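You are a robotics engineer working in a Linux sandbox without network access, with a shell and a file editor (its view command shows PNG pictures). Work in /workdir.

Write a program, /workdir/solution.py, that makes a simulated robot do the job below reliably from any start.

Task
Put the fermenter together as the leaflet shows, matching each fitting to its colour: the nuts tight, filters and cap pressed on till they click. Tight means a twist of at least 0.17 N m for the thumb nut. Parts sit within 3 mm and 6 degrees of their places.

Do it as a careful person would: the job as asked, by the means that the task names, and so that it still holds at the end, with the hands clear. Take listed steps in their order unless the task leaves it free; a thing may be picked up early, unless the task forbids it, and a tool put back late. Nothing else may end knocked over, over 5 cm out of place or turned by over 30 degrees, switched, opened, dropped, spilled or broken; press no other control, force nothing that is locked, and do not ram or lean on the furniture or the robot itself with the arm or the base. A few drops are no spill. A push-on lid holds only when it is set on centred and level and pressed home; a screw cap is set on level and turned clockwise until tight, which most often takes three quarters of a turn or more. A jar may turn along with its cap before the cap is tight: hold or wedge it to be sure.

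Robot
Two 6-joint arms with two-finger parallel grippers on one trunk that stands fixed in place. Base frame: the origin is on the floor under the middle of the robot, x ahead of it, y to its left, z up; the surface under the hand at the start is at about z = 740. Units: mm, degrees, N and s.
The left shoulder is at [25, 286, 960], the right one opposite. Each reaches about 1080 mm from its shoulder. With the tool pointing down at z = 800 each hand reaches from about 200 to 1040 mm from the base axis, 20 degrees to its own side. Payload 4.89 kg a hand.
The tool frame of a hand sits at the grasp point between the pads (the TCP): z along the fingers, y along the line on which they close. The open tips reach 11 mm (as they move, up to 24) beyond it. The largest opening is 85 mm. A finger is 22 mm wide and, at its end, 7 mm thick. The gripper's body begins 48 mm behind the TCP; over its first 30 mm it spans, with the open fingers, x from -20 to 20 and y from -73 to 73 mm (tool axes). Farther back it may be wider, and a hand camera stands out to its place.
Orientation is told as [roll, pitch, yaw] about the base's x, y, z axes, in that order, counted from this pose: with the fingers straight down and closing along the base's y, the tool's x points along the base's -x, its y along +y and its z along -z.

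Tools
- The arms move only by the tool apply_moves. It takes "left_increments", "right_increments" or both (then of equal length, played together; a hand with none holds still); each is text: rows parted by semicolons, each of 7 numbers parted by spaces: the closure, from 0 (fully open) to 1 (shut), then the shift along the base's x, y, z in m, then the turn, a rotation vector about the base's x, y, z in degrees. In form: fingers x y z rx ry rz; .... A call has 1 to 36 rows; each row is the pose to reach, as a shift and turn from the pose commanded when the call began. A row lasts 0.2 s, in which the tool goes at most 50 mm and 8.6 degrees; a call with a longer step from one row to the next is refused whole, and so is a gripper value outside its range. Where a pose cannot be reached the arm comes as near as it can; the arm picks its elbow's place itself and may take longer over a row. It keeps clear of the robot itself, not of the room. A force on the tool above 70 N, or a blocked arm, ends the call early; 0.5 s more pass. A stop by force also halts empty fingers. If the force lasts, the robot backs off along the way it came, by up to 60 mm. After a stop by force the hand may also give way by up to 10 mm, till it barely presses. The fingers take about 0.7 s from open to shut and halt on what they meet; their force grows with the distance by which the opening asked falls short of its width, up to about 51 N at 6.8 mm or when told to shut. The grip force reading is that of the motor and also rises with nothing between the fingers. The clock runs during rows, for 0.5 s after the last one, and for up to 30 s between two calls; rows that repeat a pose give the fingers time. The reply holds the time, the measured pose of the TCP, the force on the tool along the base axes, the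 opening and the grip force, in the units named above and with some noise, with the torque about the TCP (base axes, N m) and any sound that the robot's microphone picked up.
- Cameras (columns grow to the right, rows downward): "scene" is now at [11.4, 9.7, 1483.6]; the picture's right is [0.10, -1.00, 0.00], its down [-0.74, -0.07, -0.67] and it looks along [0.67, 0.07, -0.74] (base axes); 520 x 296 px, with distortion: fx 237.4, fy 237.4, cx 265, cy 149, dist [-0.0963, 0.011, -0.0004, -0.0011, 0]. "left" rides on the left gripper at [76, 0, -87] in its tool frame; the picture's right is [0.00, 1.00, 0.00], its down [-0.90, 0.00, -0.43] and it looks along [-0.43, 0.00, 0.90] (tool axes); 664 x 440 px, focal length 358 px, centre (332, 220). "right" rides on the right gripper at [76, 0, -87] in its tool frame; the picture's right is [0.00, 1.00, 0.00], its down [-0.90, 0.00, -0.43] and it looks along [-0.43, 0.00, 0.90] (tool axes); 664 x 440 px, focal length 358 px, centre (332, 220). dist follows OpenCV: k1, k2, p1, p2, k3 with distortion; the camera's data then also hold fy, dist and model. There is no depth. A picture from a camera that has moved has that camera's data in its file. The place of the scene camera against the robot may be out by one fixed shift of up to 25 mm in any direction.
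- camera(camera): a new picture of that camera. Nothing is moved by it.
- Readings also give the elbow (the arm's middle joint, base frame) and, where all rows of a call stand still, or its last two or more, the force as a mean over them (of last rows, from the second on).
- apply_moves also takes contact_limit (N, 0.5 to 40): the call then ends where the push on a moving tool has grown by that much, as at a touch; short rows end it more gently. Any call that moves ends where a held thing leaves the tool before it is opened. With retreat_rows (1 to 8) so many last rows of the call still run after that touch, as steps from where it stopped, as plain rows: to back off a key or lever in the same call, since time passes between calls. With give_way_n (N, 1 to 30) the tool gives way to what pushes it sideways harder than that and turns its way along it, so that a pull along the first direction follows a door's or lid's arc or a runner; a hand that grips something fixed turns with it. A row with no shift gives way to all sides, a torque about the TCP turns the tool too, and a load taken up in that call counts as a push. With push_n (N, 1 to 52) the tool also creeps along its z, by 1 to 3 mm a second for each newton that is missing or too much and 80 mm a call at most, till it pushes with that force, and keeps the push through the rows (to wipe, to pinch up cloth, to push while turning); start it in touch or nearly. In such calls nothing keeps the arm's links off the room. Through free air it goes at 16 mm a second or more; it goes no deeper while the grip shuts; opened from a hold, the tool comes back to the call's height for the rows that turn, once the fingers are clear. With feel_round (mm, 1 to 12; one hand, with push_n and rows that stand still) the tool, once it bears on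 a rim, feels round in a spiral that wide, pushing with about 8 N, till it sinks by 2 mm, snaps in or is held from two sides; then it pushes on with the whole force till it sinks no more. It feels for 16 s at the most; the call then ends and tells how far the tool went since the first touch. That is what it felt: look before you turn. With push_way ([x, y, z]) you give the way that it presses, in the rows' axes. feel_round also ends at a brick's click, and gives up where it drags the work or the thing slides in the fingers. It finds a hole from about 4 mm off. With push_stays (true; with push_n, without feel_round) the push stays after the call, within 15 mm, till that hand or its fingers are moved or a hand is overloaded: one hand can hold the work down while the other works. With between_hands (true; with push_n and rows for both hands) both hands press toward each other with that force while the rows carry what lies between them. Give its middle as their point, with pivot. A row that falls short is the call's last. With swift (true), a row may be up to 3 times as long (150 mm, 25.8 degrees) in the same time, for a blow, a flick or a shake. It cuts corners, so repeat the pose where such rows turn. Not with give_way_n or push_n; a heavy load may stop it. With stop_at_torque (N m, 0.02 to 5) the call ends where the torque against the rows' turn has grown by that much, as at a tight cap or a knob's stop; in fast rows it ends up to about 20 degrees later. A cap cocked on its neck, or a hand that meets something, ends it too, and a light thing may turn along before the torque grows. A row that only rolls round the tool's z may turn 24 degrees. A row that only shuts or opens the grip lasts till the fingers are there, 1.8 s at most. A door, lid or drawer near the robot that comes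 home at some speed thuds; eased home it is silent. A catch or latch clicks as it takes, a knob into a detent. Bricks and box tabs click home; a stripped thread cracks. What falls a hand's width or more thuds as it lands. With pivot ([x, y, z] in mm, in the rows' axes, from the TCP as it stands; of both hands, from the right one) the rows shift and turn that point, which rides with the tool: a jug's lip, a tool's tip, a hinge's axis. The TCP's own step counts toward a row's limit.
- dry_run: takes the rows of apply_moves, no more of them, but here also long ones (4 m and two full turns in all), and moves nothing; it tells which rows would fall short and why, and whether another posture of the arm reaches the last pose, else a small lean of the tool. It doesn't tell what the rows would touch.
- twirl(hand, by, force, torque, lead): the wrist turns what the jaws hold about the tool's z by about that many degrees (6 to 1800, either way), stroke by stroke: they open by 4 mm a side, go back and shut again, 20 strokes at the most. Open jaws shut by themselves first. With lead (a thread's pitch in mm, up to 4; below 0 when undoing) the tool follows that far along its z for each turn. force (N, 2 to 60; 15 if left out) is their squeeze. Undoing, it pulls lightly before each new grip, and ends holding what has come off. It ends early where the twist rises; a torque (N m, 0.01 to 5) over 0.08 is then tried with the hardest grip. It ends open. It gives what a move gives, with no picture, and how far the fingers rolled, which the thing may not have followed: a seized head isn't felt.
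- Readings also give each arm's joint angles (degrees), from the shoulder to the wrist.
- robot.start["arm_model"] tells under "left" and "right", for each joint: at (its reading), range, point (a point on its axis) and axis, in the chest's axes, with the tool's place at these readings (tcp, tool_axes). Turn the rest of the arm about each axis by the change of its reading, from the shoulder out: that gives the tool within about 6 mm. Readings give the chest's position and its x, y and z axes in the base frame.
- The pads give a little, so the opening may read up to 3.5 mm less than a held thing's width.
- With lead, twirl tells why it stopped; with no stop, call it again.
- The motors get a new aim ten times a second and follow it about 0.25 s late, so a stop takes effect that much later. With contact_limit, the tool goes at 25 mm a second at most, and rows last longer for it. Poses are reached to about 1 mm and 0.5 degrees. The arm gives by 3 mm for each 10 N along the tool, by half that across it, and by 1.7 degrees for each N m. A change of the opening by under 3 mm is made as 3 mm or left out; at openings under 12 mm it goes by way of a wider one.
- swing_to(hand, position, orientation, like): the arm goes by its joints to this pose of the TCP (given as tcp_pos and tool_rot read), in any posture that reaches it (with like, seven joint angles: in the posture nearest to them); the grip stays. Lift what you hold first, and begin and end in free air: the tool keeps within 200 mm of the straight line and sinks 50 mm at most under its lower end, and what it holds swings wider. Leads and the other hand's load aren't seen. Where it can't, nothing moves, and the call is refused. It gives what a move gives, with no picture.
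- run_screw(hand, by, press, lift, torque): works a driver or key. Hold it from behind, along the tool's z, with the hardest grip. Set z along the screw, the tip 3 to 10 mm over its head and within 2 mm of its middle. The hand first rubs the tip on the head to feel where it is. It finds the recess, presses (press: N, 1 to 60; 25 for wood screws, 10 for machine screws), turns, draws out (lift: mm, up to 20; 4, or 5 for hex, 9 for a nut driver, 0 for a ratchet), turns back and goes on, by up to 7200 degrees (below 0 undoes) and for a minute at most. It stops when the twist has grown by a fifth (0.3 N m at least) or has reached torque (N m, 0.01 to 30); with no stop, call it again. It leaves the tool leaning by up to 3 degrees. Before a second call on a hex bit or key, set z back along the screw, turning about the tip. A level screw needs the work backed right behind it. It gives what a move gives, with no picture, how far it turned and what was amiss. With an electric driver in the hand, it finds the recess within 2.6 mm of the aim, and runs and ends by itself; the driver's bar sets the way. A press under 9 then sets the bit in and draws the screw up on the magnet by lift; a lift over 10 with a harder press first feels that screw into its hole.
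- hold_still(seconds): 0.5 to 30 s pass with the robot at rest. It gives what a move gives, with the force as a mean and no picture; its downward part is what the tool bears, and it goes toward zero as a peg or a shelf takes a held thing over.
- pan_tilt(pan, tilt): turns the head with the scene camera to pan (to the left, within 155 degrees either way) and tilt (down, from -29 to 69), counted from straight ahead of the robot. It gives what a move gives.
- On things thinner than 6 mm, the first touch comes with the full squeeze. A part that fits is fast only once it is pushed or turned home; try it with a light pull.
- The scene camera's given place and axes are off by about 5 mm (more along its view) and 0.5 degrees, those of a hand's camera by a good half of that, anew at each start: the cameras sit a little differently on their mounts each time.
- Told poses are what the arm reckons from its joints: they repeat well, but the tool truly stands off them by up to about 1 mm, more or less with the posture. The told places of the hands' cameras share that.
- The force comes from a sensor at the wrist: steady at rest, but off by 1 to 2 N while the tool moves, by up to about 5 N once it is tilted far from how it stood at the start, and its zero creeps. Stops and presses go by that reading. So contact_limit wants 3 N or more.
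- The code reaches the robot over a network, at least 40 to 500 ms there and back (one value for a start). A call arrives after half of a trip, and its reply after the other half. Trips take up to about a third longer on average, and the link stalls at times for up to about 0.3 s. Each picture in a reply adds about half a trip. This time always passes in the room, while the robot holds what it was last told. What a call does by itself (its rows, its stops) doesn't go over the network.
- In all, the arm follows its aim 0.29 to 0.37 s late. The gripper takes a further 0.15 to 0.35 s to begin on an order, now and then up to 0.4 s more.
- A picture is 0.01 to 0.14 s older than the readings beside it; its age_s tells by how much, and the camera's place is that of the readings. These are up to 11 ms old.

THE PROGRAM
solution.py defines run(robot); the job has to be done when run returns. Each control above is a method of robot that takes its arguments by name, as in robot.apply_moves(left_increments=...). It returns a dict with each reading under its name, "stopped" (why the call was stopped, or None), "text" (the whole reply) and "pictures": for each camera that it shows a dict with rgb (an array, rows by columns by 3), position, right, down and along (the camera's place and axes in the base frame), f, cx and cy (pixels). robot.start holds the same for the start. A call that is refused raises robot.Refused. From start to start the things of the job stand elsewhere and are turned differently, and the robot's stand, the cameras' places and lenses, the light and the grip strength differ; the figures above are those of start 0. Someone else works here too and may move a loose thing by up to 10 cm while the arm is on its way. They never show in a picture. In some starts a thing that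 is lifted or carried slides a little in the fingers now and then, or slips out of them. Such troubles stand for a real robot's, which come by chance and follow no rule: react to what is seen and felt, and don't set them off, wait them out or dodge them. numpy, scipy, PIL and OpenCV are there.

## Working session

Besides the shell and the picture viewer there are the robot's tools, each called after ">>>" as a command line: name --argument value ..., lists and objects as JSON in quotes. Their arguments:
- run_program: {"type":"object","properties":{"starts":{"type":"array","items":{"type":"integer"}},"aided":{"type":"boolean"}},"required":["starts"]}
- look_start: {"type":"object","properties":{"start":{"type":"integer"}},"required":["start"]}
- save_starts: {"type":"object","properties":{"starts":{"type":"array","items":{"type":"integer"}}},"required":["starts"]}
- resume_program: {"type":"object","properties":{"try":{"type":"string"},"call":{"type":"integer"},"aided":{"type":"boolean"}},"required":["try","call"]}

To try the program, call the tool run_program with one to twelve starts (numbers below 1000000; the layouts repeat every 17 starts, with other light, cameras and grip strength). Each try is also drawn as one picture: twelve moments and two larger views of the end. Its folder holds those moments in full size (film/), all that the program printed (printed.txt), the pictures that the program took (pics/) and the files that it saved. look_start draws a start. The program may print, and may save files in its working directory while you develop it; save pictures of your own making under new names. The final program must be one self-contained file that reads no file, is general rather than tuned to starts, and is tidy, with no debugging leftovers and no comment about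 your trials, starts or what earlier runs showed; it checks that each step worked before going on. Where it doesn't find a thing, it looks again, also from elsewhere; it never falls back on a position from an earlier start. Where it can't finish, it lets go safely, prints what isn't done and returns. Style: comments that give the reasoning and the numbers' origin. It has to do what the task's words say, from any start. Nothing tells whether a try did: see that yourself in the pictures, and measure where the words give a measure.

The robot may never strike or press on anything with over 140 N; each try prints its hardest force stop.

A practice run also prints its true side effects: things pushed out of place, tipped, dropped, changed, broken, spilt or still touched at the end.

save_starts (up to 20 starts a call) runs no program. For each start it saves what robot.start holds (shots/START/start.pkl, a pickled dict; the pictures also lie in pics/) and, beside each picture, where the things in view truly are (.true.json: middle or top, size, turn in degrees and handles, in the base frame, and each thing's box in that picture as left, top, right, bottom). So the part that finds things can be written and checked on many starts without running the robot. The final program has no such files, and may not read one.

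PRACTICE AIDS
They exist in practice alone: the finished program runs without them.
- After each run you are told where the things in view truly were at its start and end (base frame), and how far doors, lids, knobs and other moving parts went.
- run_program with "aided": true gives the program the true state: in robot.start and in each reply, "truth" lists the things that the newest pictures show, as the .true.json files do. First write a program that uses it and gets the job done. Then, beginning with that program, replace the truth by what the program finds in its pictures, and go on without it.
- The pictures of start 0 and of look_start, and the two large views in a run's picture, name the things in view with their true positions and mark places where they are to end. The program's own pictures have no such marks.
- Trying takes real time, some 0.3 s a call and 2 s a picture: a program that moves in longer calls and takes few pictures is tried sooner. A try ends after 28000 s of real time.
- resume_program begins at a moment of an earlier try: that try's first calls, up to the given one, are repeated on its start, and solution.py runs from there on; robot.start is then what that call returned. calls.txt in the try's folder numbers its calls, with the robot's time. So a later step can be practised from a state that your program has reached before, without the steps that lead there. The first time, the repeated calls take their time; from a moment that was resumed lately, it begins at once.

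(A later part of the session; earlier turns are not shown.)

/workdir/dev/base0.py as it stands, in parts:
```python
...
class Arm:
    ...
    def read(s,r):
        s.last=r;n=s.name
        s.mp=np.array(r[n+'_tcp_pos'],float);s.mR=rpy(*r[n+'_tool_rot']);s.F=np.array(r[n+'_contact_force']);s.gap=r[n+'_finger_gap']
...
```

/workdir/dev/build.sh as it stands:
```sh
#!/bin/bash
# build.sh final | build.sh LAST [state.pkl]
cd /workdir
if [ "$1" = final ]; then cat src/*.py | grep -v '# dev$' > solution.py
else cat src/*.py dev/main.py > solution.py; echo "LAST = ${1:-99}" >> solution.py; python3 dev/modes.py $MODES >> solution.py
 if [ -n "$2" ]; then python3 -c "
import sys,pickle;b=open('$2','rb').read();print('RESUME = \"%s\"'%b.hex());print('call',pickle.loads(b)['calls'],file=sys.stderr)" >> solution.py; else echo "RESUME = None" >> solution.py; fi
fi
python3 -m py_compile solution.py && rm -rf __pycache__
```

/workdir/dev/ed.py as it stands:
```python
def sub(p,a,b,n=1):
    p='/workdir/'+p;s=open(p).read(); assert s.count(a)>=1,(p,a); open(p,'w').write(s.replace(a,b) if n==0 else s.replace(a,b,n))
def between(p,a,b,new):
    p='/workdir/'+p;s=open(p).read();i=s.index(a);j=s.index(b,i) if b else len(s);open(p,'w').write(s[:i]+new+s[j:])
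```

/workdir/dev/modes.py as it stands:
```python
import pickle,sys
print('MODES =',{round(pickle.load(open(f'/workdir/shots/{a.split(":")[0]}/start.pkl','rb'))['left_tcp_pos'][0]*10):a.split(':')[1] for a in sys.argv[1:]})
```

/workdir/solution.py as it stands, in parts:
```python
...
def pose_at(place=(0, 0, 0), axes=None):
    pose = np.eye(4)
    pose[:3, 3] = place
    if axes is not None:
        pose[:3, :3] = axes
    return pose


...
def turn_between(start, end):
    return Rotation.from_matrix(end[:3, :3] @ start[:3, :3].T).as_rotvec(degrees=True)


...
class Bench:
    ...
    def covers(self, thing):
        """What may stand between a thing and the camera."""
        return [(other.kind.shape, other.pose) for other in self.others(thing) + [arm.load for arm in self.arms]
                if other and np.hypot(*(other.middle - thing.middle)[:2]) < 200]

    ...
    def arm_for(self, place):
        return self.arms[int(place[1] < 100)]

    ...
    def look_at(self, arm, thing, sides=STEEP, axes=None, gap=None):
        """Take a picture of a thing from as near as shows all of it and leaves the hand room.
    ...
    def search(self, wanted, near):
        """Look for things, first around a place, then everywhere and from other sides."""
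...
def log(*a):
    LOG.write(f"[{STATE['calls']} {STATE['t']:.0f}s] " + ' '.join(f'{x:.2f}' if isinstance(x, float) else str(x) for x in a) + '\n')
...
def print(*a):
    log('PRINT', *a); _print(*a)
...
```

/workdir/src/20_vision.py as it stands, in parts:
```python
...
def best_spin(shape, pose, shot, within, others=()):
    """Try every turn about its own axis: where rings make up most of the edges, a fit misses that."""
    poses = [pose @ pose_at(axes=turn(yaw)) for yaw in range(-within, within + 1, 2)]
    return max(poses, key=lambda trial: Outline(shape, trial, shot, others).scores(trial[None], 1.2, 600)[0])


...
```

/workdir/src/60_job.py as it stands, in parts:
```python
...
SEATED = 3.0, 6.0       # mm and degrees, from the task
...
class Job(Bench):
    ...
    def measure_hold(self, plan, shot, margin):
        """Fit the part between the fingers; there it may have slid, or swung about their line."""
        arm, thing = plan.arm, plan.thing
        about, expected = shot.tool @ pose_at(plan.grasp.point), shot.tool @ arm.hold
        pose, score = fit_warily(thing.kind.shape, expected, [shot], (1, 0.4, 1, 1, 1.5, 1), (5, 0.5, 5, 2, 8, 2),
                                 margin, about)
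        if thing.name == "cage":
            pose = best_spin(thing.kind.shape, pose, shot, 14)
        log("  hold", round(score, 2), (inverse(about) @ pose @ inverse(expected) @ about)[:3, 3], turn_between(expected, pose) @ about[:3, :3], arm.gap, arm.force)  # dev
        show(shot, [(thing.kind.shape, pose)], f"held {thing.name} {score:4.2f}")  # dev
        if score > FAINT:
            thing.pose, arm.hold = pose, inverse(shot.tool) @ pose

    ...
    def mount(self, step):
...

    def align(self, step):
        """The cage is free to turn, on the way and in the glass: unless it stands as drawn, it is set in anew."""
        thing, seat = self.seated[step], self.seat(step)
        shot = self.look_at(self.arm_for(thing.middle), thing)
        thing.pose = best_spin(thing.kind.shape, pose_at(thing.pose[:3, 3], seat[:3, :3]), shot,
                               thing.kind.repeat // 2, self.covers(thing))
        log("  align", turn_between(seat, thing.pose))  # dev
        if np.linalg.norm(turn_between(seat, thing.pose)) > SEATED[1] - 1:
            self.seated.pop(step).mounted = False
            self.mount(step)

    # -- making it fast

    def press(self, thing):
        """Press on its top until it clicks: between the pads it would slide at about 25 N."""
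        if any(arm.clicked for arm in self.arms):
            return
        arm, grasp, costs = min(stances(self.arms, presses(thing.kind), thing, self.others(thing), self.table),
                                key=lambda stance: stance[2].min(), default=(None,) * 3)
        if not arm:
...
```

```bash
cd /workdir/dev; cat > /tmp/e5.py <<'EOF'
from ed import *
between('src/60_job.py','''    def align(self, step):''','''    # -- making it fast''','''    def align(self, step):
        """Held by its round hub, the cage can spin: unless it stands as drawn, it is set in anew."""
        for _ in range(2):
            thing, seat = self.seated[step], self.seat(step)
            shot = self.look_at(self.arm_for(thing.middle), thing)
            thing.pose = best_spin(thing.kind.shape, pose_at(thing.pose[:3, 3], seat[:3, :3]), shot,
                                   thing.kind.repeat // 2, self.covers(thing))
            log("  align", turn_between(seat, thing.pose))  # dev
            if np.linalg.norm(turn_between(seat, thing.pose)) < SEATED[1] - 1:
                return
            self.seated.pop(step).mounted = False
            self.mount(step)

''')
sub('src/60_job.py','''        if thing.name == "cage":
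''','''        if thing.name == "cage":        # a larger spin than this would take the hand too far off its plan
''')
EOF
PYTHONPATH=. python3 /tmp/e5.py; cd ..; dev/build.sh final; awk 'length>120{print FNR": "length}' solution.py; python3 - <<'EOF'
import ast,builtins,re
src=open('/workdir/solution.py').read();t=ast.parse(src)
defs=set()
for n in ast.walk(t):
    if isinstance(n,(ast.FunctionDef,ast.ClassDef)): defs.add(n.name)
    if isinstance(n,ast.Name) and isinstance(n.ctx,ast.Store): defs.add(n.id)
    if isinstance(n,ast.arg): defs.add(n.arg)
    if isinstance(n,ast.alias): defs.add(n.asname or n.name)
used={n.id for n in ast.walk(t) if isinstance(n,ast.Name) and isinstance(n.ctx,ast.Load)}
attrs={n.attr for n in ast.walk(t) if isinstance(n,ast.Attribute) and isinstance(n.ctx,ast.Load)}
print('undefined',used-defs-set(dir(builtins)));print('unused',defs-used-attrs)
print('attr set never read',{n.attr for n in ast.walk(t) if isinstance(n,ast.Attribute) and isinstance(n.ctx,ast.Store)}-attrs)
for f in ast.walk(t):
    if isinstance(f,ast.FunctionDef):
        st={n.id for n in ast.walk(f) if isinstance(n,ast.Name) and isinstance(n.ctx,ast.Store)}|{a.arg for a in f.args.args}
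        ld={n.id for n in ast.walk(f) if isinstance(n,ast.Name) and isinstance(n.ctx,ast.Load)}
        if st-ld-{'_'}: print(f.name,st-ld-{'_'})
print([l.strip() for l in src.split('\n') if re.search(r'\b(start \d|trial run|debug|truth|open\()',l)])
EOF
cp -r src src_run025; cp solution.py solution_run025.py
```

```text
undefined {'refusal', 'setback'}
unused {'_', 'run'}
attr set never read set()
measure_hold {'self'}
lower {'self'}
[]
```

>>> run_program --starts '[2006,2007,2008,2009,2010,2011,2012,2013,2014,2015,2016,2019]'

```text
start 2006: the program ran to its end; ended at 1972 s after 725 calls; force stops 0; side effects: none; picture: runs/025_start2006/film.png
truly, at the start (base frame, mm): fermenter stand middle [724.0, 82.0, 808.0], turned -94.0 degrees; glass vessel middle [822.0, 243.0, 787.0], turned -9.0 degrees; baffle cage middle [822.0, 465.0, 782.0], turned -174.0 degrees; stirrer middle [867.0, 43.0, 755.0], turned -18.0 degrees; gasket middle [627.0, 306.0, 742.0], turned -16.0 degrees; head plate middle [628.0, 491.0, 753.0], turned -153.0 degrees; exhaust cooler middle [773.0, -124.0, 868.0], turned -75.0 degrees; acidity probe middle [784.0, -166.0, 827.0], turned -75.0 degrees; sampling pipe middle [795.0, -209.0, 829.0], turned -75.0 degrees; temperature probe middle [806.0, -251.0, 826.0], turned -75.0 degrees; oxygen probe middle [818.0, -294.0, 827.0], turned -75.0 degrees; air pipe middle [829.0, -336.0, 819.0], turned -75.0 degrees; stirrer motor middle [597.0, -126.0, 780.0], turned -173.0 degrees; thumb nut middle [525.0, -50.0, 746.0], turned 64.0 degrees; thumb nut middle [539.0, -181.0, 746.0], turned -165.0 degrees; thumb nut middle [688.0, -268.0, 746.0], turned 60.0 degrees
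truly, at the end (base frame, mm): fermenter stand middle [724.0, 82.0, 808.0], turned -95.0 degrees; glass vessel middle [723.0, 83.0, 806.0], turned -32.0 degrees; baffle cage middle [725.0, 83.0, 806.0], turned 146.0 degrees; head plate middle [721.0, 83.0, 875.0], turned -95.0 degrees; exhaust cooler middle [755.0, 97.0, 892.0], turned -100.0 degrees; acidity probe middle [696.0, 101.0, 851.0], turned 100.0 degrees; sampling pipe middle [727.0, 116.0, 853.0], turned -30.0 degrees; temperature probe middle [721.0, 48.0, 850.0], turned 50.0 degrees; oxygen probe middle [693.0, 68.0, 851.0], turned -30.0 degrees; stirrer motor middle [724.0, 83.0, 914.0], turned -138.0 degrees; thumb nut middle [760.0, 20.0, 873.0], turned -173.0 degrees; thumb nut middle [769.0, 138.0, 874.0], turned 151.0 degrees; thumb nut middle [662.0, 45.0, 874.0], turned -37.0 degrees; thumb nut middle [668.0, 128.0, 874.0], turned -174.0 degrees; air filter middle [752.0, 63.0, 924.0], turned -124.0 degrees; exhaust filter middle [755.0, 97.0, 946.0], turned -156.0 degrees
Trying again: the fingers met something on their way down to the air filter.
The fermenter is put together.

start 2007: the program ran to its end; ended at 2145 s after 777 calls; force stops 0; side effects: none; picture: runs/025_start2007/film.png
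truly, at the start (base frame, mm): fermenter stand middle [724.0, 47.0, 807.0], turned -101.0 degrees; glass vessel middle [752.0, 214.0, 785.0], turned -102.0 degrees; baffle cage middle [930.0, 315.0, 780.0], turned -6.0 degrees; stirrer middle [509.0, 152.0, 753.0], turned 113.0 degrees; gasket middle [582.0, 276.0, 740.0], turned 138.0 degrees; head plate middle [716.0, 458.0, 751.0], turned 103.0 degrees; exhaust cooler middle [736.0, -95.0, 866.0], turned -93.0 degrees; acidity probe middle [734.0, -139.0, 826.0], turned -93.0 degrees; sampling pipe middle [732.0, -183.0, 827.0], turned -93.0 degrees; temperature probe middle [730.0, -227.0, 825.0], turned -93.0 degrees; oxygen probe middle [728.0, -270.0, 826.0], turned -93.0 degrees; air pipe middle [725.0, -314.0, 817.0], turned -93.0 degrees; stirrer motor middle [461.0, -446.0, 778.0], turned -171.0 degrees; thumb nut middle [608.0, -252.0, 744.0], turned 31.0 degrees; thumb nut middle [532.0, -131.0, 744.0], turned 144.0 degrees; thumb nut middle [461.0, -148.0, 744.0], turned 52.0 degrees
truly, at the end (base frame, mm): fermenter stand middle [724.0, 47.0, 807.0], turned -101.0 degrees; glass vessel middle [725.0, 47.0, 804.0], turned -102.0 degrees; baffle cage middle [726.0, 47.0, 804.0], turned 20.0 degrees; stirrer middle [726.0, 47.0, 834.0], turned 70.0 degrees; head plate middle [722.0, 48.0, 873.0], turned -101.0 degrees; exhaust cooler middle [757.0, 58.0, 890.0], turned -93.0 degrees; acidity probe middle [700.0, 70.0, 850.0], turned -54.0 degrees; sampling pipe middle [731.0, 81.0, 851.0], turned -54.0 degrees; temperature probe middle [719.0, 14.0, 849.0], turned -64.0 degrees; oxygen probe middle [692.0, 37.0, 850.0], turned -164.0 degrees; air pipe middle [751.0, 25.0, 841.0], turned -44.0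 degrees; stirrer motor middle [725.0, 47.0, 912.0], turned -161.0 degrees; thumb nut middle [753.0, -19.0, 872.0], turned 175.0 degrees; thumb nut middle [776.0, 97.0, 872.0], turned -123.0 degrees; thumb nut middle [674.0, 99.0, 873.0], turned 136.0 degrees; thumb nut middle [658.0, 18.0, 872.0], turned -114.0 degrees
Trying again: the cage slipped out of the fingers.
Trying again: the fingers met something on their way down to the air filter.
The fermenter is put together.

start 2008: the program ran to its end; ended at 1687 s after 657 calls; force stops 0; side effects: none; picture: runs/025_start2008/film.png
truly, at the start (base frame, mm): fermenter stand middle [703.0, 208.0, 818.0], turned -81.0 degrees; glass vessel middle [723.0, 392.0, 797.0], turned 17.0 degrees; baffle cage middle [723.0, 548.0, 792.0], turned 122.0 degrees; stirrer middle [433.0, 255.0, 764.0], turned -136.0 degrees; gasket middle [524.0, 405.0, 752.0], turned -80.0 degrees; head plate middle [541.0, 646.0, 763.0], turned 120.0 degrees; exhaust cooler middle [693.0, 0.0, 878.0], turned -75.0 degrees; acidity probe middle [705.0, -43.0, 837.0], turned -75.0 degrees; sampling pipe middle [716.0, -85.0, 839.0], turned -75.0 degrees; temperature probe middle [727.0, -128.0, 836.0], turned -75.0 degrees; oxygen probe middle [739.0, -170.0, 837.0], turned -75.0 degrees; air pipe middle [750.0, -213.0, 829.0], turned -75.0 degrees; stirrer motor middle [829.0, -170.0, 790.0], turned 139.0 degrees; thumb nut middle [458.0, 65.0, 756.0], turned -45.0 degrees; thumb nut middle [487.0, -30.0, 756.0], turned -178.0 degrees; thumb nut middle [539.0, -255.0, 756.0], turned -117.0 degrees
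truly, at the end (base frame, mm): fermenter stand middle [702.0, 208.0, 818.0], turned -81.0 degrees; glass vessel middle [703.0, 208.0, 816.0], turned 4.0 degrees; baffle cage middle [702.0, 209.0, 816.0], turned 40.0 degrees; head plate middle [699.0, 208.0, 885.0], turned -81.0 degrees; exhaust cooler middle [729.0, 230.0, 902.0], turned -66.0 degrees; acidity probe middle [671.0, 221.0, 861.0], turned -66.0 degrees; sampling pipe middle [698.0, 242.0, 863.0], turned 25.0 degrees; temperature probe middle [708.0, 175.0, 860.0], turned -116.0 degrees; oxygen probe middle [676.0, 187.0, 861.0], turned -16.0 degrees; stirrer motor middle [702.0, 209.0, 924.0], turned 178.0 degrees; thumb nut middle [734.0, 273.0, 884.0], turned 51.0 degrees; thumb nut middle [638.0, 240.0, 884.0], turned -109.0 degrees; thumb nut middle [752.0, 156.0, 884.0], turned -150.0 degrees; thumb nut middle [651.0, 158.0, 884.0], turned 49.0 degrees; air filter middle [734.0, 196.0, 934.0], turned -113.0 degrees; exhaust filter middle [729.0, 230.0, 956.0], turned -156.0 degrees
Trying again: the stirrer slipped out of the fingers.
Trying again: the nut slipped out of the fingers.
The fermenter is put together.

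start 2009: the program ran to its end; ended at 1917 s after 665 calls; force stops 0; side effects: none; picture: runs/025_start2009/film.png
truly, at the start (base frame, mm): fermenter stand middle [680.0, 185.0, 813.0], turned -86.0 degrees; glass vessel middle [702.0, 382.0, 792.0], turned -150.0 degrees; baffle cage middle [822.0, 558.0, 787.0], turned -48.0 degrees; stirrer middle [452.0, 247.0, 760.0], turned 98.0 degrees; gasket middle [542.0, 361.0, 747.0], turned -87.0 degrees; head plate middle [517.0, 513.0, 758.0], turned 3.0 degrees; exhaust cooler middle [778.0, 47.0, 873.0], turned -88.0 degrees; acidity probe middle [780.0, 3.0, 833.0], turned -88.0 degrees; sampling pipe middle [782.0, -41.0, 834.0], turned -88.0 degrees; temperature probe middle [783.0, -85.0, 832.0], turned -88.0 degrees; oxygen probe middle [785.0, -129.0, 833.0], turned -88.0 degrees; air pipe middle [787.0, -173.0, 824.0], turned -88.0 degrees; stirrer motor middle [569.0, -195.0, 785.0], turned -12.0 degrees; thumb nut middle [596.0, -77.0, 751.0], turned -109.0 degrees; thumb nut middle [722.0, -157.0, 751.0], turned -1.0 degrees; thumb nut middle [628.0, -270.0, 751.0], turned 34.0 degrees
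truly, at the end (base frame, mm): fermenter stand middle [680.0, 185.0, 813.0], turned -86.0 degrees; glass vessel middle [680.0, 185.0, 811.0], turned -147.0 degrees; baffle cage middle [680.0, 185.0, 811.0], turned -84.0 degrees; head plate middle [676.0, 185.0, 880.0], turned -86.0 degrees; exhaust cooler middle [708.0, 204.0, 897.0], turned -83.0 degrees; acidity probe middle [649.0, 199.0, 856.0], turned -83.0 degrees; sampling pipe middle [677.0, 219.0, 858.0], turned -3.0 degrees; temperature probe middle [682.0, 151.0, 855.0], turned -53.0 degrees; oxygen probe middle [651.0, 165.0, 856.0], turned -153.0 degrees; stirrer motor middle [680.0, 184.0, 919.0], turned 33.0 degrees; thumb nut middle [725.0, 129.0, 879.0], turned -124.0 degrees; thumb nut middle [624.0, 139.0, 879.0], turned 34.0 degrees; thumb nut middle [618.0, 222.0, 879.0], turned 30.0 degrees; thumb nut middle [717.0, 247.0, 879.0], turned 19.0 degrees; air filter middle [710.0, 170.0, 929.0], turned -89.0 degrees; exhaust filter middle [708.0, 204.0, 951.0], turned 32.0 degrees
Trying again: the air filter did not go down into its place.
The fermenter is put together.

start 2010: the program ran to its end; ended at 1925 s after 680 calls; force stops 0; side effects: none; picture: runs/025_start2010/film.png
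truly, at the start (base frame, mm): fermenter stand middle [745.0, 257.0, 819.0], turned -76.0 degrees; glass vessel middle [808.0, 452.0, 798.0], turned -74.0 degrees; baffle cage middle [746.0, 582.0, 793.0], turned -109.0 degrees; stirrer middle [607.0, 88.0, 766.0], turned 112.0 degrees; gasket middle [584.0, 401.0, 753.0], turned -79.0 degrees; head plate middle [542.0, 563.0, 764.0], turned -95.0 degrees; exhaust cooler middle [866.0, 63.0, 879.0], turned -89.0 degrees; acidity probe middle [867.0, 19.0, 838.0], turned -89.0 degrees; sampling pipe middle [868.0, -25.0, 840.0], turned -89.0 degrees; temperature probe middle [868.0, -69.0, 837.0], turned -89.0 degrees; oxygen probe middle [869.0, -113.0, 838.0], turned -89.0 degrees; air pipe middle [870.0, -157.0, 830.0], turned -89.0 degrees; stirrer motor middle [771.0, -184.0, 791.0], turned -62.0 degrees; thumb nut middle [624.0, 251.0, 757.0], turned -178.0 degrees; thumb nut middle [718.0, -211.0, 757.0], turned 136.0 degrees; thumb nut middle [554.0, 261.0, 757.0], turned 44.0 degrees
truly, at the end (base frame, mm): fermenter stand middle [745.0, 258.0, 819.0], turned -76.0 degrees; glass vessel middle [745.0, 258.0, 817.0], turned -79.0 degrees; baffle cage middle [746.0, 258.0, 817.0], turned -76.0 degrees; head plate middle [742.0, 257.0, 886.0], turned -76.0 degrees; exhaust cooler middle [770.0, 282.0, 903.0], turned -75.0 degrees; acidity probe middle [712.0, 267.0, 863.0], turned -71.0 degrees; sampling pipe middle [737.0, 291.0, 864.0], turned -165.0 degrees; temperature probe middle [753.0, 226.0, 861.0], turned -114.0 degrees; oxygen probe middle [720.0, 234.0, 862.0], turned -145.0 degrees; stirrer motor middle [746.0, 258.0, 925.0], turned -8.0 degrees; thumb nut middle [698.0, 203.0, 885.0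], turned -111.0 degrees; thumb nut middle [770.0, 325.0, 885.0], turned -110.0 degrees; thumb nut middle [677.0, 283.0, 885.0], turned 164.0 degrees; thumb nut middle [799.0, 211.0, 885.0], turned -68.0 degrees; air filter middle [777.0, 249.0, 935.0], turned 53.0 degrees; exhaust filter middle [770.0, 282.0, 957.0], turned -178.0 degrees
Trying again: the air pipe slipped out of the fingers.
Trying again: the air filter slipped out of the fingers.
The fermenter is put together.

start 2011: the program ran to its end; ended at 1931 s after 675 calls; force stops 0; side effects: none; picture: runs/025_start2011/film.png
truly, at the start (base frame, mm): fermenter stand middle [612.0, 140.0, 810.0], turned -85.0 degrees; glass vessel middle [683.0, 325.0, 789.0], turned -78.0 degrees; baffle cage middle [673.0, 472.0, 784.0], turned -19.0 degrees; stirrer middle [447.0, -324.0, 756.0], turned 113.0 degrees; gasket middle [427.0, 175.0, 744.0], turned -20.0 degrees; head plate middle [513.0, 421.0, 755.0], turned -72.0 degrees; exhaust cooler middle [704.0, -53.0, 870.0], turned -90.0 degrees; acidity probe middle [704.0, -97.0, 829.0], turned -90.0 degrees; sampling pipe middle [705.0, -141.0, 831.0], turned -90.0 degrees; temperature probe middle [705.0, -185.0, 828.0], turned -90.0 degrees; oxygen probe middle [705.0, -229.0, 829.0], turned -90.0 degrees; air pipe middle [706.0, -273.0, 821.0], turned -90.0 degrees; stirrer motor middle [910.0, -202.0, 782.0], turned -167.0 degrees; thumb nut middle [440.0, 3.0, 748.0], turned -179.0 degrees; thumb nut middle [577.0, -353.0, 748.0], turned -167.0 degrees; thumb nut middle [719.0, -361.0, 748.0], turned 132.0 degrees
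truly, at the end (base frame, mm): fermenter stand middle [612.0, 139.0, 810.0], turned -85.0 degrees; glass vessel middle [612.0, 140.0, 808.0], turned -93.0 degrees; baffle cage middle [613.0, 140.0, 808.0], turned -85.0 degrees; stirrer middle [613.0, 140.0, 838.0], turned 157.0 degrees; head plate middle [609.0, 140.0, 877.0], turned -85.0 degrees; exhaust cooler middle [640.0, 159.0, 894.0], turned -74.0 degrees; acidity probe middle [582.0, 155.0, 853.0], turned -66.0 degrees; sampling pipe middle [610.0, 174.0, 855.0], turned -35.0 degrees; temperature probe middle [615.0, 106.0, 852.0], turned -44.0 degrees; oxygen probe middle [584.0, 120.0, 853.0], turned -145.0 degrees; air pipe middle [643.0, 125.0, 844.0], turned -25.0 degrees; stirrer motor middle [613.0, 140.0, 916.0], turned -172.0 degrees; thumb nut middle [549.0, 175.0, 876.0], turned -38.0 degrees; thumb nut middle [648.0, 202.0, 876.0], turned -28.0 degrees; thumb nut middle [556.0, 93.0, 875.0], turned 93.0 degrees; thumb nut middle [658.0, 84.0, 875.0], turned 168.0 degrees
The fermenter is put together.

start 2012: the program ran to its end; ended at 1739 s after 601 calls; force stops 0; side effects: none; picture: runs/025_start2012/film.png
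truly, at the start (base frame, mm): fermenter stand middle [468.0, 130.0, 812.0], turned -86.0 degrees; glass vessel middle [542.0, 312.0, 791.0], turned 13.0 degrees; baffle cage middle [697.0, 419.0, 786.0], turned -73.0 degrees; stirrer middle [426.0, -130.0, 759.0], turned 0.0 degrees; gasket middle [360.0, 322.0, 746.0], turned -101.0 degrees; head plate middle [375.0, 514.0, 757.0], turned -141.0 degrees; exhaust cooler middle [545.0, -72.0, 872.0], turned -87.0 degrees; acidity probe middle [548.0, -116.0, 832.0], turned -87.0 degrees; sampling pipe middle [550.0, -160.0, 833.0], turned -87.0 degrees; temperature probe middle [553.0, -203.0, 831.0], turned -87.0 degrees; oxygen probe middle [556.0, -247.0, 832.0], turned -87.0 degrees; air pipe middle [558.0, -291.0, 823.0], turned -87.0 degrees; stirrer motor middle [362.0, -153.0, 784.0], turned -80.0 degrees; thumb nut middle [318.0, -23.0, 750.0], turned 155.0 degrees; thumb nut middle [637.0, -90.0, 750.0], turned -31.0 degrees; thumb nut middle [352.0, -285.0, 750.0], turned -117.0 degrees
truly, at the end (base frame, mm): fermenter stand middle [468.0, 130.0, 812.0], turned -86.0 degrees; glass vessel middle [469.0, 129.0, 810.0], turned -4.0 degrees; baffle cage middle [469.0, 129.0, 810.0], turned -85.0 degrees; head plate middle [464.0, 129.0, 879.0], turned -86.0 degrees; exhaust cooler middle [496.0, 149.0, 896.0], turned -72.0 degrees; acidity probe middle [437.0, 144.0, 856.0], turned -72.0 degrees; sampling pipe middle [466.0, 163.0, 857.0], turned -38.0 degrees; temperature probe middle [470.0, 96.0, 855.0], turned -123.0 degrees; oxygen probe middle [439.0, 110.0, 856.0], turned -22.0 degrees; stirrer motor middle [468.0, 129.0, 918.0], turned -26.0 degrees; thumb nut middle [513.0, 74.0, 878.0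], turned 112.0 degrees; thumb nut middle [505.0, 191.0, 878.0], turned -45.0 degrees; thumb nut middle [412.0, 84.0, 878.0], turned -86.0 degrees; thumb nut middle [406.0, 167.0, 878.0], turned 127.0 degrees; air filter middle [499.0, 114.0, 928.0], turned -131.0 degrees; exhaust filter middle [496.0, 149.0, 950.0], turned -44.0 degrees
The fermenter is put together.

start 2013: the program ran to its end; ended at 1830 s after 672 calls; force stops 0; side effects: none; picture: runs/025_start2013/film.png
truly, at the start (base frame, mm): fermenter stand middle [831.0, -63.0, 814.0], turned 77.0 degrees; glass vessel middle [879.0, 165.0, 792.0], turned -77.0 degrees; baffle cage middle [1007.0, 362.0, 787.0], turned 110.0 degrees; stirrer middle [681.0, 184.0, 760.0], turned -159.0 degrees; gasket middle [706.0, 195.0, 747.0], turned -81.0 degrees; head plate middle [738.0, 387.0, 758.0], turned -8.0 degrees; exhaust cooler middle [817.0, -211.0, 873.0], turned -97.0 degrees; acidity probe middle [812.0, -255.0, 833.0], turned -97.0 degrees; sampling pipe middle [807.0, -299.0, 834.0], turned -97.0 degrees; temperature probe middle [802.0, -343.0, 832.0], turned -97.0 degrees; oxygen probe middle [797.0, -386.0, 833.0], turned -97.0 degrees; air pipe middle [792.0, -430.0, 824.0], turned -97.0 degrees; stirrer motor middle [635.0, -366.0, 785.0], turned -93.0 degrees; thumb nut middle [608.0, -192.0, 752.0], turned -80.0 degrees; thumb nut middle [483.0, -368.0, 752.0], turned 173.0 degrees; thumb nut middle [680.0, 26.0, 752.0], turned -168.0 degrees
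truly, at the end (base frame, mm): fermenter stand middle [831.0, -63.0, 814.0], turned 76.0 degrees; glass vessel middle [831.0, -62.0, 811.0], turned -171.0 degrees; baffle cage middle [831.0, -62.0, 811.0], turned -42.0 degrees; gasket middle [831.0, -63.0, 859.0], turned -95.0 degrees; head plate middle [835.0, -64.0, 880.0], turned 76.0 degrees; exhaust cooler middle [798.0, -73.0, 897.0], turned -129.0 degrees; acidity probe middle [856.0, -87.0, 857.0], turned -91.0 degrees; sampling pipe middle [823.0, -97.0, 858.0], turned -51.0 degrees; temperature probe middle [839.0, -31.0, 856.0], turned 19.0 degrees; oxygen probe middle [864.0, -54.0, 857.0], turned -40.0 degrees; air pipe middle [807.0, -40.0, 848.0], turned -40.0 degrees; stirrer motor middle [831.0, -64.0, 919.0], turned -86.0 degrees; thumb nut middle [777.0, -110.0, 879.0], turned -47.0 degrees; thumb nut middle [879.0, -117.0, 879.0], turned 169.0 degrees; thumb nut middle [898.0, -36.0, 879.0], turned 136.0 degrees; thumb nut middle [805.0, 4.0, 879.0], turned -42.0 degrees
The fermenter is put together.

start 2014: the program ran to its end; ended at 1848 s after 642 calls; force stops 0; side effects: none; picture: runs/025_start2014/film.png
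truly, at the start (base frame, mm): fermenter stand middle [742.0, 232.0, 811.0], turned -79.0 degrees; glass vessel middle [823.0, 440.0, 789.0], turned -171.0 degrees; baffle cage middle [885.0, 660.0, 784.0], turned 58.0 degrees; stirrer middle [728.0, -240.0, 757.0], turned -47.0 degrees; gasket middle [684.0, 396.0, 744.0], turned 101.0 degrees; head plate middle [623.0, 614.0, 755.0], turned 129.0 degrees; exhaust cooler middle [871.0, 55.0, 870.0], turned -83.0 degrees; acidity probe middle [876.0, 11.0, 830.0], turned -83.0 degrees; sampling pipe middle [881.0, -32.0, 831.0], turned -83.0 degrees; temperature probe middle [887.0, -76.0, 829.0], turned -83.0 degrees; oxygen probe middle [892.0, -120.0, 830.0], turned -83.0 degrees; air pipe middle [897.0, -163.0, 821.0], turned -83.0 degrees; stirrer motor middle [794.0, 39.0, 782.0], turned 68.0 degrees; thumb nut middle [784.0, -121.0, 748.0], turned -48.0 degrees; thumb nut middle [681.0, -28.0, 748.0], turned 148.0 degrees; thumb nut middle [781.0, 94.0, 748.0], turned 153.0 degrees
truly, at the end (base frame, mm): fermenter stand middle [741.0, 232.0, 811.0], turned -79.0 degrees; glass vessel middle [741.0, 232.0, 808.0], turned -179.0 degrees; baffle cage middle [742.0, 232.0, 808.0], turned 40.0 degrees; head plate middle [738.0, 231.0, 877.0], turned -79.0 degrees; exhaust cooler middle [766.0, 255.0, 894.0], turned -71.0 degrees; acidity probe middle [709.0, 243.0, 854.0], turned -92.0 degrees; sampling pipe middle [735.0, 265.0, 855.0], turned -151.0 degrees; temperature probe middle [747.0, 199.0, 853.0], turned -112.0 degrees; oxygen probe middle [715.0, 210.0, 854.0], turned -131.0 degrees; stirrer motor middle [741.0, 232.0, 916.0], turned 79.0 degrees; thumb nut middle [676.0, 261.0, 876.0], turned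 -21.0 degrees; thumb nut middle [793.0, 182.0, 876.0], turned 130.0 degrees; thumb nut middle [771.0, 298.0, 876.0], turned -153.0 degrees; thumb nut middle [691.0, 180.0, 876.0], turned 134.0 degrees; air filter middle [773.0, 221.0, 926.0], turned -113.0 degrees; exhaust filter middle [766.0, 255.0, 948.0], turned 61.0 degrees
The fermenter is put together.

start 2015: the program ran to its end; ended at 3092 s after 1197 calls; force stops 1, the hardest at 87 N; side effects: none; picture: runs/025_start2015/film.png
truly, at the start (base frame, mm): fermenter stand middle [684.0, 406.0, 803.0], turned -68.0 degrees; glass vessel middle [667.0, 597.0, 782.0], turned -78.0 degrees; baffle cage middle [656.0, 820.0, 777.0], turned -10.0 degrees; stirrer middle [651.0, 217.0, 749.0], turned 29.0 degrees; gasket middle [445.0, 494.0, 737.0], turned 17.0 degrees; head plate middle [408.0, 769.0, 748.0], turned 127.0 degrees; exhaust cooler middle [738.0, 225.0, 863.0], turned -78.0 degrees; acidity probe middle [747.0, 182.0, 822.0], turned -78.0 degrees; sampling pipe middle [756.0, 139.0, 824.0], turned -78.0 degrees; temperature probe middle [765.0, 96.0, 821.0], turned -78.0 degrees; oxygen probe middle [775.0, 53.0, 822.0], turned -78.0 degrees; air pipe middle [784.0, 10.0, 814.0], turned -78.0 degrees; stirrer motor middle [501.0, -116.0, 775.0], turned -69.0 degrees; thumb nut middle [514.0, 149.0, 741.0], turned -84.0 degrees; thumb nut middle [479.0, 221.0, 741.0], turned 122.0 degrees; thumb nut middle [614.0, 84.0, 741.0], turned -98.0 degrees
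truly, at the end (base frame, mm): fermenter stand middle [684.0, 406.0, 803.0], turned -67.0 degrees; glass vessel middle [684.0, 406.0, 801.0], turned -75.0 degrees; baffle cage middle [684.0, 407.0, 801.0], turned -69.0 degrees; stirrer middle [684.0, 406.0, 831.0], turned 81.0 degrees; head plate middle [680.0, 404.0, 870.0], turned -68.0 degrees; exhaust cooler middle [704.0, 432.0, 887.0], turned -88.0 degrees; acidity probe middle [649.0, 410.0, 846.0], turned -142.0 degrees; sampling pipe middle [670.0, 437.0, 848.0], turned -131.0 degrees; temperature probe middle [696.0, 374.0, 845.0], turned -82.0 degrees; oxygen probe middle [662.0, 378.0, 846.0], turned -33.0 degrees; air pipe middle [717.0, 400.0, 838.0], turned -2.0 degrees; stirrer motor middle [501.0, -116.0, 775.0], turned -69.0 degrees; thumb nut middle [645.0, 345.0, 869.0], turned -71.0 degrees; thumb nut middle [699.0, 476.0, 869.0], turned 177.0 degrees; thumb nut middle [744.0, 367.0, 869.0], turned -122.0 degrees; thumb nut middle [613.0, 421.0, 869.0], turned -155.0 degrees
Trying again: the left hand did not arrive (stopped in row 3 (left hand): the force on the tool passed its limit at 87 N (the readings are from after the stop); the commanded pose is now the measured one).
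Trying again: the left hand did not arrive (stopped in row 6 (left hand): the held thing left the tool; the commanded pose is now the measured one).
Trying again: the cap slipped out of the fingers.
Trying again: the air filter is nowhere to be seen.
Trying again: the air filter is nowhere to be seen.
Trying again: the air filter is nowhere to be seen.
Trying again: the air filter is nowhere to be seen.
Trying again: the air filter is nowhere to be seen.
Giving up: the air filter is nowhere to be seen.  Not done: air filter, motor.

start 2016: the program ran to its end; ended at 2051 s after 705 calls; force stops 0; side effects: none; picture: runs/025_start2016/film.png
truly, at the start (base frame, mm): fermenter stand middle [865.0, 50.0, 811.0], turned 19.0 degrees; glass vessel middle [862.0, 252.0, 790.0], turned 82.0 degrees; baffle cage middle [919.0, 405.0, 785.0], turned -76.0 degrees; stirrer middle [712.0, 289.0, 758.0], turned -167.0 degrees; gasket middle [672.0, 188.0, 745.0], turned -180.0 degrees; head plate middle [736.0, 452.0, 756.0], turned -72.0 degrees; exhaust cooler middle [898.0, -117.0, 871.0], turned -83.0 degrees; acidity probe middle [904.0, -161.0, 830.0], turned -83.0 degrees; sampling pipe middle [909.0, -205.0, 832.0], turned -83.0 degrees; temperature probe middle [915.0, -248.0, 829.0], turned -83.0 degrees; oxygen probe middle [920.0, -292.0, 830.0], turned -83.0 degrees; air pipe middle [926.0, -336.0, 822.0], turned -83.0 degrees; stirrer motor middle [811.0, -184.0, 783.0], turned -159.0 degrees; thumb nut middle [622.0, -152.0, 749.0], turned 78.0 degrees; thumb nut middle [660.0, -14.0, 749.0], turned 84.0 degrees; thumb nut middle [652.0, 30.0, 749.0], turned -170.0 degrees
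truly, at the end (base frame, mm): fermenter stand middle [865.0, 50.0, 811.0], turned 19.0 degrees; glass vessel middle [864.0, 49.0, 809.0], turned 111.0 degrees; baffle cage middle [864.0, 50.0, 809.0], turned -99.0 degrees; head plate middle [865.0, 47.0, 878.0], turned 19.0 degrees; exhaust cooler middle [839.0, 72.0, 895.0], turned -44.0 degrees; acidity probe middle [858.0, 16.0, 854.0], turned -104.0 degrees; sampling pipe middle [832.0, 38.0, 856.0], turned -93.0 degrees; temperature probe middle [897.0, 61.0, 853.0], turned -3.0 degrees; oxygen probe middle [890.0, 27.0, 854.0], turned 7.0 degrees; air pipe middle [870.0, 83.0, 846.0], turned -63.0 degrees; stirrer motor middle [864.0, 50.0, 917.0], turned 160.0 degrees; thumb nut middle [907.0, 108.0, 877.0], turned -108.0 degrees; thumb nut middle [796.0, 69.0, 877.0], turned -166.0 degrees; thumb nut middle [924.0, 8.0, 877.0], turned 2.0 degrees; thumb nut middle [846.0, -20.0, 877.0], turned 149.0 degrees; air filter middle [871.0, 83.0, 927.0], turned -111.0 degrees
The fermenter is put together.

start 2019: the program ran to its end; ended at 1602 s after 600 calls; force stops 0; side effects: none; picture: runs/025_start2019/film.png
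truly, at the start (base frame, mm): fermenter stand middle [779.0, 124.0, 809.0], turned 4.0 degrees; glass vessel middle [780.0, 381.0, 788.0], turned 25.0 degrees; baffle cage middle [782.0, 539.0, 783.0], turned -11.0 degrees; stirrer middle [553.0, 25.0, 755.0], turned 29.0 degrees; gasket middle [611.0, 382.0, 743.0], turned 178.0 degrees; head plate middle [580.0, 639.0, 754.0], turned 98.0 degrees; exhaust cooler middle [758.0, -18.0, 869.0], turned -83.0 degrees; acidity probe middle [764.0, -61.0, 828.0], turned -83.0 degrees; sampling pipe middle [769.0, -105.0, 830.0], turned -83.0 degrees; temperature probe middle [774.0, -149.0, 827.0], turned -83.0 degrees; oxygen probe middle [779.0, -193.0, 828.0], turned -83.0 degrees; air pipe middle [785.0, -236.0, 820.0], turned -83.0 degrees; stirrer motor middle [864.0, -261.0, 781.0], turned -120.0 degrees; thumb nut middle [514.0, -63.0, 747.0], turned 95.0 degrees; thumb nut middle [540.0, 222.0, 747.0], turned 162.0 degrees; thumb nut middle [638.0, 160.0, 747.0], turned -11.0 degrees
truly, at the end (base frame, mm): fermenter stand middle [779.0, 124.0, 809.0], turned 4.0 degrees; glass vessel middle [779.0, 125.0, 807.0], turned -1.0 degrees; baffle cage middle [780.0, 125.0, 807.0], turned 3.0 degrees; stirrer middle [780.0, 125.0, 837.0], turned 124.0 degrees; gasket middle [779.0, 125.0, 855.0], turned 142.0 degrees; head plate middle [779.0, 121.0, 876.0], turned 4.0 degrees; exhaust cooler middle [759.0, 153.0, 893.0], turned -19.0 degrees; acidity probe middle [763.0, 94.0, 852.0], turned 20.0 degrees; sampling pipe middle [744.0, 123.0, 854.0], turned -69.0 degrees; temperature probe middle [812.0, 127.0, 851.0], turned -39.0 degrees; oxygen probe middle [797.0, 96.0, 852.0], turned -90.0 degrees;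 air pipe middle [794.0, 156.0, 844.0], turned -159.0 degrees; stirrer motor middle [778.0, 126.0, 915.0], turned -57.0 degrees; thumb nut middle [742.0, 63.0, 875.0], turned -68.0 degrees; thumb nut middle [835.0, 170.0, 874.0], turned -56.0 degrees; thumb nut middle [824.0, 68.0, 875.0], turned 66.0 degrees
Trying again: the nut no longer lay as it had been seen.
The fermenter is put together.
```

```bash
cd /workdir/runs/025_start2015; ls; ls pics | wc -l; ls pics | head -6; ls film; head -c 1200 calls.txt; echo; grep -n -i "87\|limit at\|left the tool\|thud" calls.txt | grep -i "force on\|left the\|thud" | cut -c1-250
```

```text
calls.txt
film
film.png
pics
printed.txt
solution.py
732
000_left.json
000_left.png
000_right.json
000_right.png
000_scene.json
000_scene.png
00_0s.png
01_85s.png
02_150s.png
03_295s.png
04_462s.png
05_712s.png
06_1087s.png
07_1340s.png
08_1664s.png
09_2054s.png
10_2532s.png
11_3092s.png
1 3.2 s apply_moves
2 7.3 s apply_moves
3 8.7 s apply_moves
4 8.8 s camera
5 10.3 s apply_moves
6 10.3 s camera
7 14.1 s apply_moves
8 14.2 s camera
9 17.4 s apply_moves
10 17.5 s camera
11 20.9 s apply_moves
12 21.0 s camera
13 24.0 s apply_moves
14 24.1 s camera
15 27.1 s apply_moves
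16 27.2 s camera
17 30.9 s apply_moves
18 31.0 s camera
19 34.2 s apply_moves
20 34.3 s camera
21 39.2 s apply_moves
22 43.4 s apply_moves
23 43.5 s camera
24 45.9 s apply_moves
25 46.0 s camera
26 79.8 s apply_moves
27 84.8 s apply_moves
28 84.9 s camera
29 91.8 s apply_moves
30 91.9 s camera
31 102.5 s apply_moves
32 103.6 s apply_moves
33 107.2 s apply_moves
34 110.5 s apply_moves
35 110.7 s camera
36 115.0 s apply_moves
37 116.8 s apply_moves
38 119.1 s apply_moves
39 119.2 s camera
40 120.7 s apply_moves
41 120.8 s camera
42 124.7 s apply_moves
43 124.8 s camera
44 128.3 s apply_moves
45 128.4 s camera
46 131.8 s apply_moves
47 131.9 s camera
48 135.0 s apply_moves
49 135.1 s camera
50 138.1 s apply_moves
51 138.2 s camera
52 141.9 s apply_moves
53 142.0 s camera
54 145.2 s apply_moves
55 145.3 s camera
56 150.2 s apply_moves
57 154.3 s apply_moves
58 154.4 s camera
59 156.9 s apply_moves
60 157
```

View /workdir/runs/025_start2015/film.png

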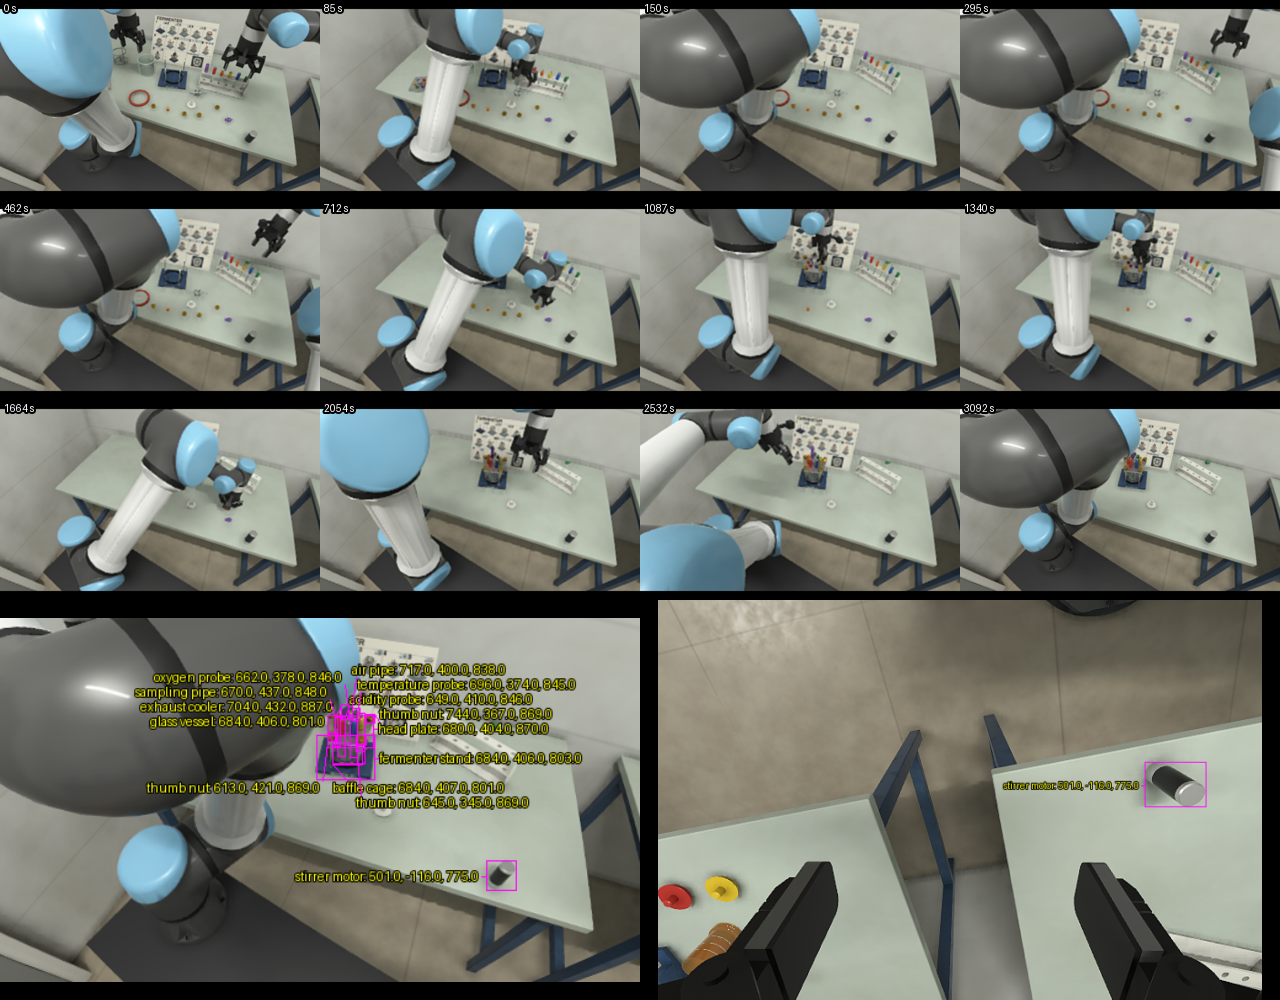

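```bash
cd /workdir; dev/build.sh 16; cat runs/025_start2015/pics/010_*.json | head -c 700; ls runs/025_start2015/pics | sed -n 7,20p; ls -d runs/*start{9,111,1012,1029} 2>/dev/null; grep -n "air filter\|make room" runs/021_start1029/log.txt | cut -c1-170 | head -20
```

```text
{"position": [385.4, 349.0, 1173.8], "right": [-0.197, 0.9804, 0.0008], "down": [0.945, 0.1897, 0.2666], "along": [0.2612, 0.0532, -0.9638], "f": 357.5, "cx": 332.0, "cy": 220.0, "age_s": 0.046}005_left.json
005_left.png
007_right.json
007_right.png
010_left.json
010_left.png
012_left.json
012_left.png
015_left.json
015_left.png
017_left.json
017_left.png
020_left.json
020_left.png
runs/017_start111
runs/021_start1029
16:[25 44s] sighted air filter 0.63 [875.  115.1 751.2]
18:[28 84s]   refit air filter 0.62 [ 0.1  0.  -0.4] [0.3 0.  0. ]
381:[538 1386s] === step 17 air filter real 2037
382:[538 1386s] relay air filter [875.3 114.1 750.5] left cost 6.1 open 33 | yaw -82 lean -0 slack 47 | yaw -45 lean 0 slack 237 [613.3 -13.3 751.3]
383:[540 1408s]   refit air filter 0.73 [-0.7 -0.6 -0.2] [ 0.4  0.1 -0.2]
385:[542 1411s]   refit air filter 0.72 [-0.3 -0.3 -0.1] [0.1 0.  0.1]
391:[553 1442s] sighted air filter 0.58 [602.4   3.2 751.2]
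393:[555 1446s]   refit air filter 0.69 [ 0.1 -0.  -0.1] [-0.1 -0.1 -0.1]
395:[555 1446s] plan air filter [602.6   3.2 750.7] left cost 5.6 open 33 | yaw -45 lean 30 slack 358 | yaw -98 lean -60 slack 240 [718.4 401.3 909.2]
396:[558 1458s]   refit air filter 0.74 [ 0.3 -1.7 -0. ] [0.5 0.5 0. ]
398:[560 1461s]   refit air filter 0.78 [-0.4  0.2  0.3] [ 0.3  0.3 -0. ]
408:[571 1495s]   inspect air filter 0.72 [0.2 0.6 0. ] [0. 0. 0.]
```

>>> run_program --starts '[2015]' --aided true

```text
start 2015: the program ran to its end; ended at 1918 s after 616 calls; force stops 1, the hardest at 87 N; side effects: fm holder tipped; fm socket was pushed out of place; picture: runs/026_start2015/film.png
truly, at the start (base frame, mm): fermenter stand middle [684.0, 406.0, 803.0], turned -68.0 degrees; glass vessel middle [667.0, 597.0, 782.0], turned -78.0 degrees; baffle cage middle [656.0, 820.0, 777.0], turned -10.0 degrees; stirrer middle [651.0, 217.0, 749.0], turned 29.0 degrees; gasket middle [445.0, 494.0, 737.0], turned 17.0 degrees; head plate middle [408.0, 769.0, 748.0], turned 127.0 degrees; exhaust cooler middle [738.0, 225.0, 863.0], turned -78.0 degrees; acidity probe middle [747.0, 182.0, 822.0], turned -78.0 degrees; sampling pipe middle [756.0, 139.0, 824.0], turned -78.0 degrees; temperature probe middle [765.0, 96.0, 821.0], turned -78.0 degrees; oxygen probe middle [775.0, 53.0, 822.0], turned -78.0 degrees; air pipe middle [784.0, 10.0, 814.0], turned -78.0 degrees; stirrer motor middle [501.0, -116.0, 775.0], turned -69.0 degrees; thumb nut middle [514.0, 149.0, 741.0], turned -84.0 degrees; thumb nut middle [479.0, 221.0, 741.0], turned 122.0 degrees; thumb nut middle [614.0, 84.0, 741.0], turned -98.0 degrees
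truly, at the end (base frame, mm): fermenter stand middle [691.0, 419.0, 803.0], turned -59.0 degrees; glass vessel middle [666.0, 596.0, 782.0], turned -73.0 degrees; baffle cage middle [656.0, 820.0, 777.0], turned -10.0 degrees; stirrer middle [651.0, 211.0, 749.0], turned 49.0 degrees; gasket middle [445.0, 494.0, 737.0], turned 17.0 degrees; head plate middle [408.0, 769.0, 748.0], turned 127.0 degrees; exhaust cooler middle [698.0, 434.0, 763.0], turned -159.0 degrees; acidity probe middle [668.0, 337.0, 774.0], turned 172.0 degrees; sampling pipe middle [625.0, 344.0, 772.0], turned 13.0 degrees; temperature probe middle [580.0, 355.0, 770.0], turned 173.0 degrees; oxygen probe middle [536.0, 354.0, 766.0], turned 173.0 degrees; air pipe middle [492.0, 354.0, 766.0], turned 176.0 degrees; stirrer motor middle [501.0, -116.0, 775.0], turned -69.0 degrees; thumb nut middle [514.0, 149.0, 741.0], turned -84.0 degrees; thumb nut middle [479.0, 221.0, 741.0], turned 122.0 degrees; thumb nut middle [614.0, 84.0, 741.0], turned -98.0 degrees
Trying again: the left hand did not arrive (stopped in row 3 (left hand): the force on the tool passed its limit at 87 N (the readings are from after the stop); the commanded pose is now the measured one).
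Trying again: the vessel did not go down into its place.
Trying again: the vessel did not go down into its place.
Trying again: the vessel did not go down into its place.
Trying again: the vessel did not go down into its place.
Trying again: the vessel did not go down into its place.
FAILED ~~~^^^^^^^^^^^^
  File "solution.py", line 1681, in carry
    self.set_down(plan, base)
    ~~~~~~~~~~~~~^^^^^^^^^^^^
  File "solution.py", line 1666, in set_down
    raise Setback(f"the {plan.thing.name} did not go down into its place")
<run_path>.Setback: the vessel did not go down into its place
```

```bash
cd /workdir/runs/026_start2015; grep -v "refit\|warily" log.txt | cut -c1-200 | awk '/87 N/{n++} n<2 || m++<14'
```

```text
[4 9s] calibrated left 0.92 [-0.2  0.8 -2.6]
[6 10s] calibrated right 0.95 [-1.   1.4  4.7]
[25 46s] stand [0.71, 0.35, 0.43, 0.41]
[25 46s] table 731.05 [ 1.7  0.5 -2. ]
[25 46s] sighted leaflet 0.90 [829.4 443.7 776.5]
[25 46s] sighted head plate 0.79 [404.9 767.6 747.3]
[25 46s] sighted gasket 0.92 [444.5 493.9 736. ]
[25 46s] sighted vessel 0.76 [666.8 596.7 780.6]
[25 46s] sighted cage 0.72 [655.8 820.1 776.2]
[25 46s] sighted holder 0.86 [559.  216.1 745.7]
[25 46s] sighted stirrer 0.62 [650.9 216.8 748.6]
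[28 85s]   confirm [(0.68, 90), (0.68, 90)]
[30 91s]   confirm [(0.63, 90), (0.63, 90), (0.63, 90)]
[30 91s]     ends 0.70 0.30
[30 91s] sighted motor 0.81 [ 500.8 -117.2  773.9]
[30 91s] sighted nut 0.96 [478.9 220.3 740. ]
[30 91s] sighted nut 0.90 [434.2 388.6 740.3]
[30 91s] sighted nut 0.89 [513.7 148.7 740. ]
[30 91s] sighted nut 0.88 [613.   83.5 740. ]
[30 91s] sighted air filter 0.67 [874.5 113.6 741.9]
[32 102s]     !! None stopped in row 3 (left hand): the force on the tool passed its limit at 87 N (the readings are from after the stop); the commanded pose is now the measured one
[32 102s] PRINT Trying again: the left hand did not arrive (stopped in row 3 (left hand): the force on the tool passed its limit at 87 N (the readings are from after the stop); the commanded pose is n
[33 111s]     !! thud None
[39 121s] calibrated left 0.92 [-0.1  1.  -2.6]
[41 123s] calibrated right 0.95 [-0.9  1.2  4.8]
[60 159s] stand [0.52, 0.26, 0.3, 0.3]
[60 159s] table 730.98 [0.2 0.2 0.2]
[60 159s] sighted leaflet 0.88 [830.  441.8 776. ]
[60 159s] sighted head plate 0.83 [405.3 767.8 747.2]
[60 159s] sighted gasket 0.92 [444.6 493.8 735.9]
[60 159s] sighted vessel 0.75 [667.  596.6 780.7]
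[60 159s] sighted cage 0.72 [655.8 820.1 776.2]
[60 159s] sighted holder 0.84 [612.5 174.1 745.8]
[60 159s] sighted motor 0.84 [ 501.  -117.9  773.7]
[60 159s] sighted nut 0.96 [479.  220.1 740. ]
```

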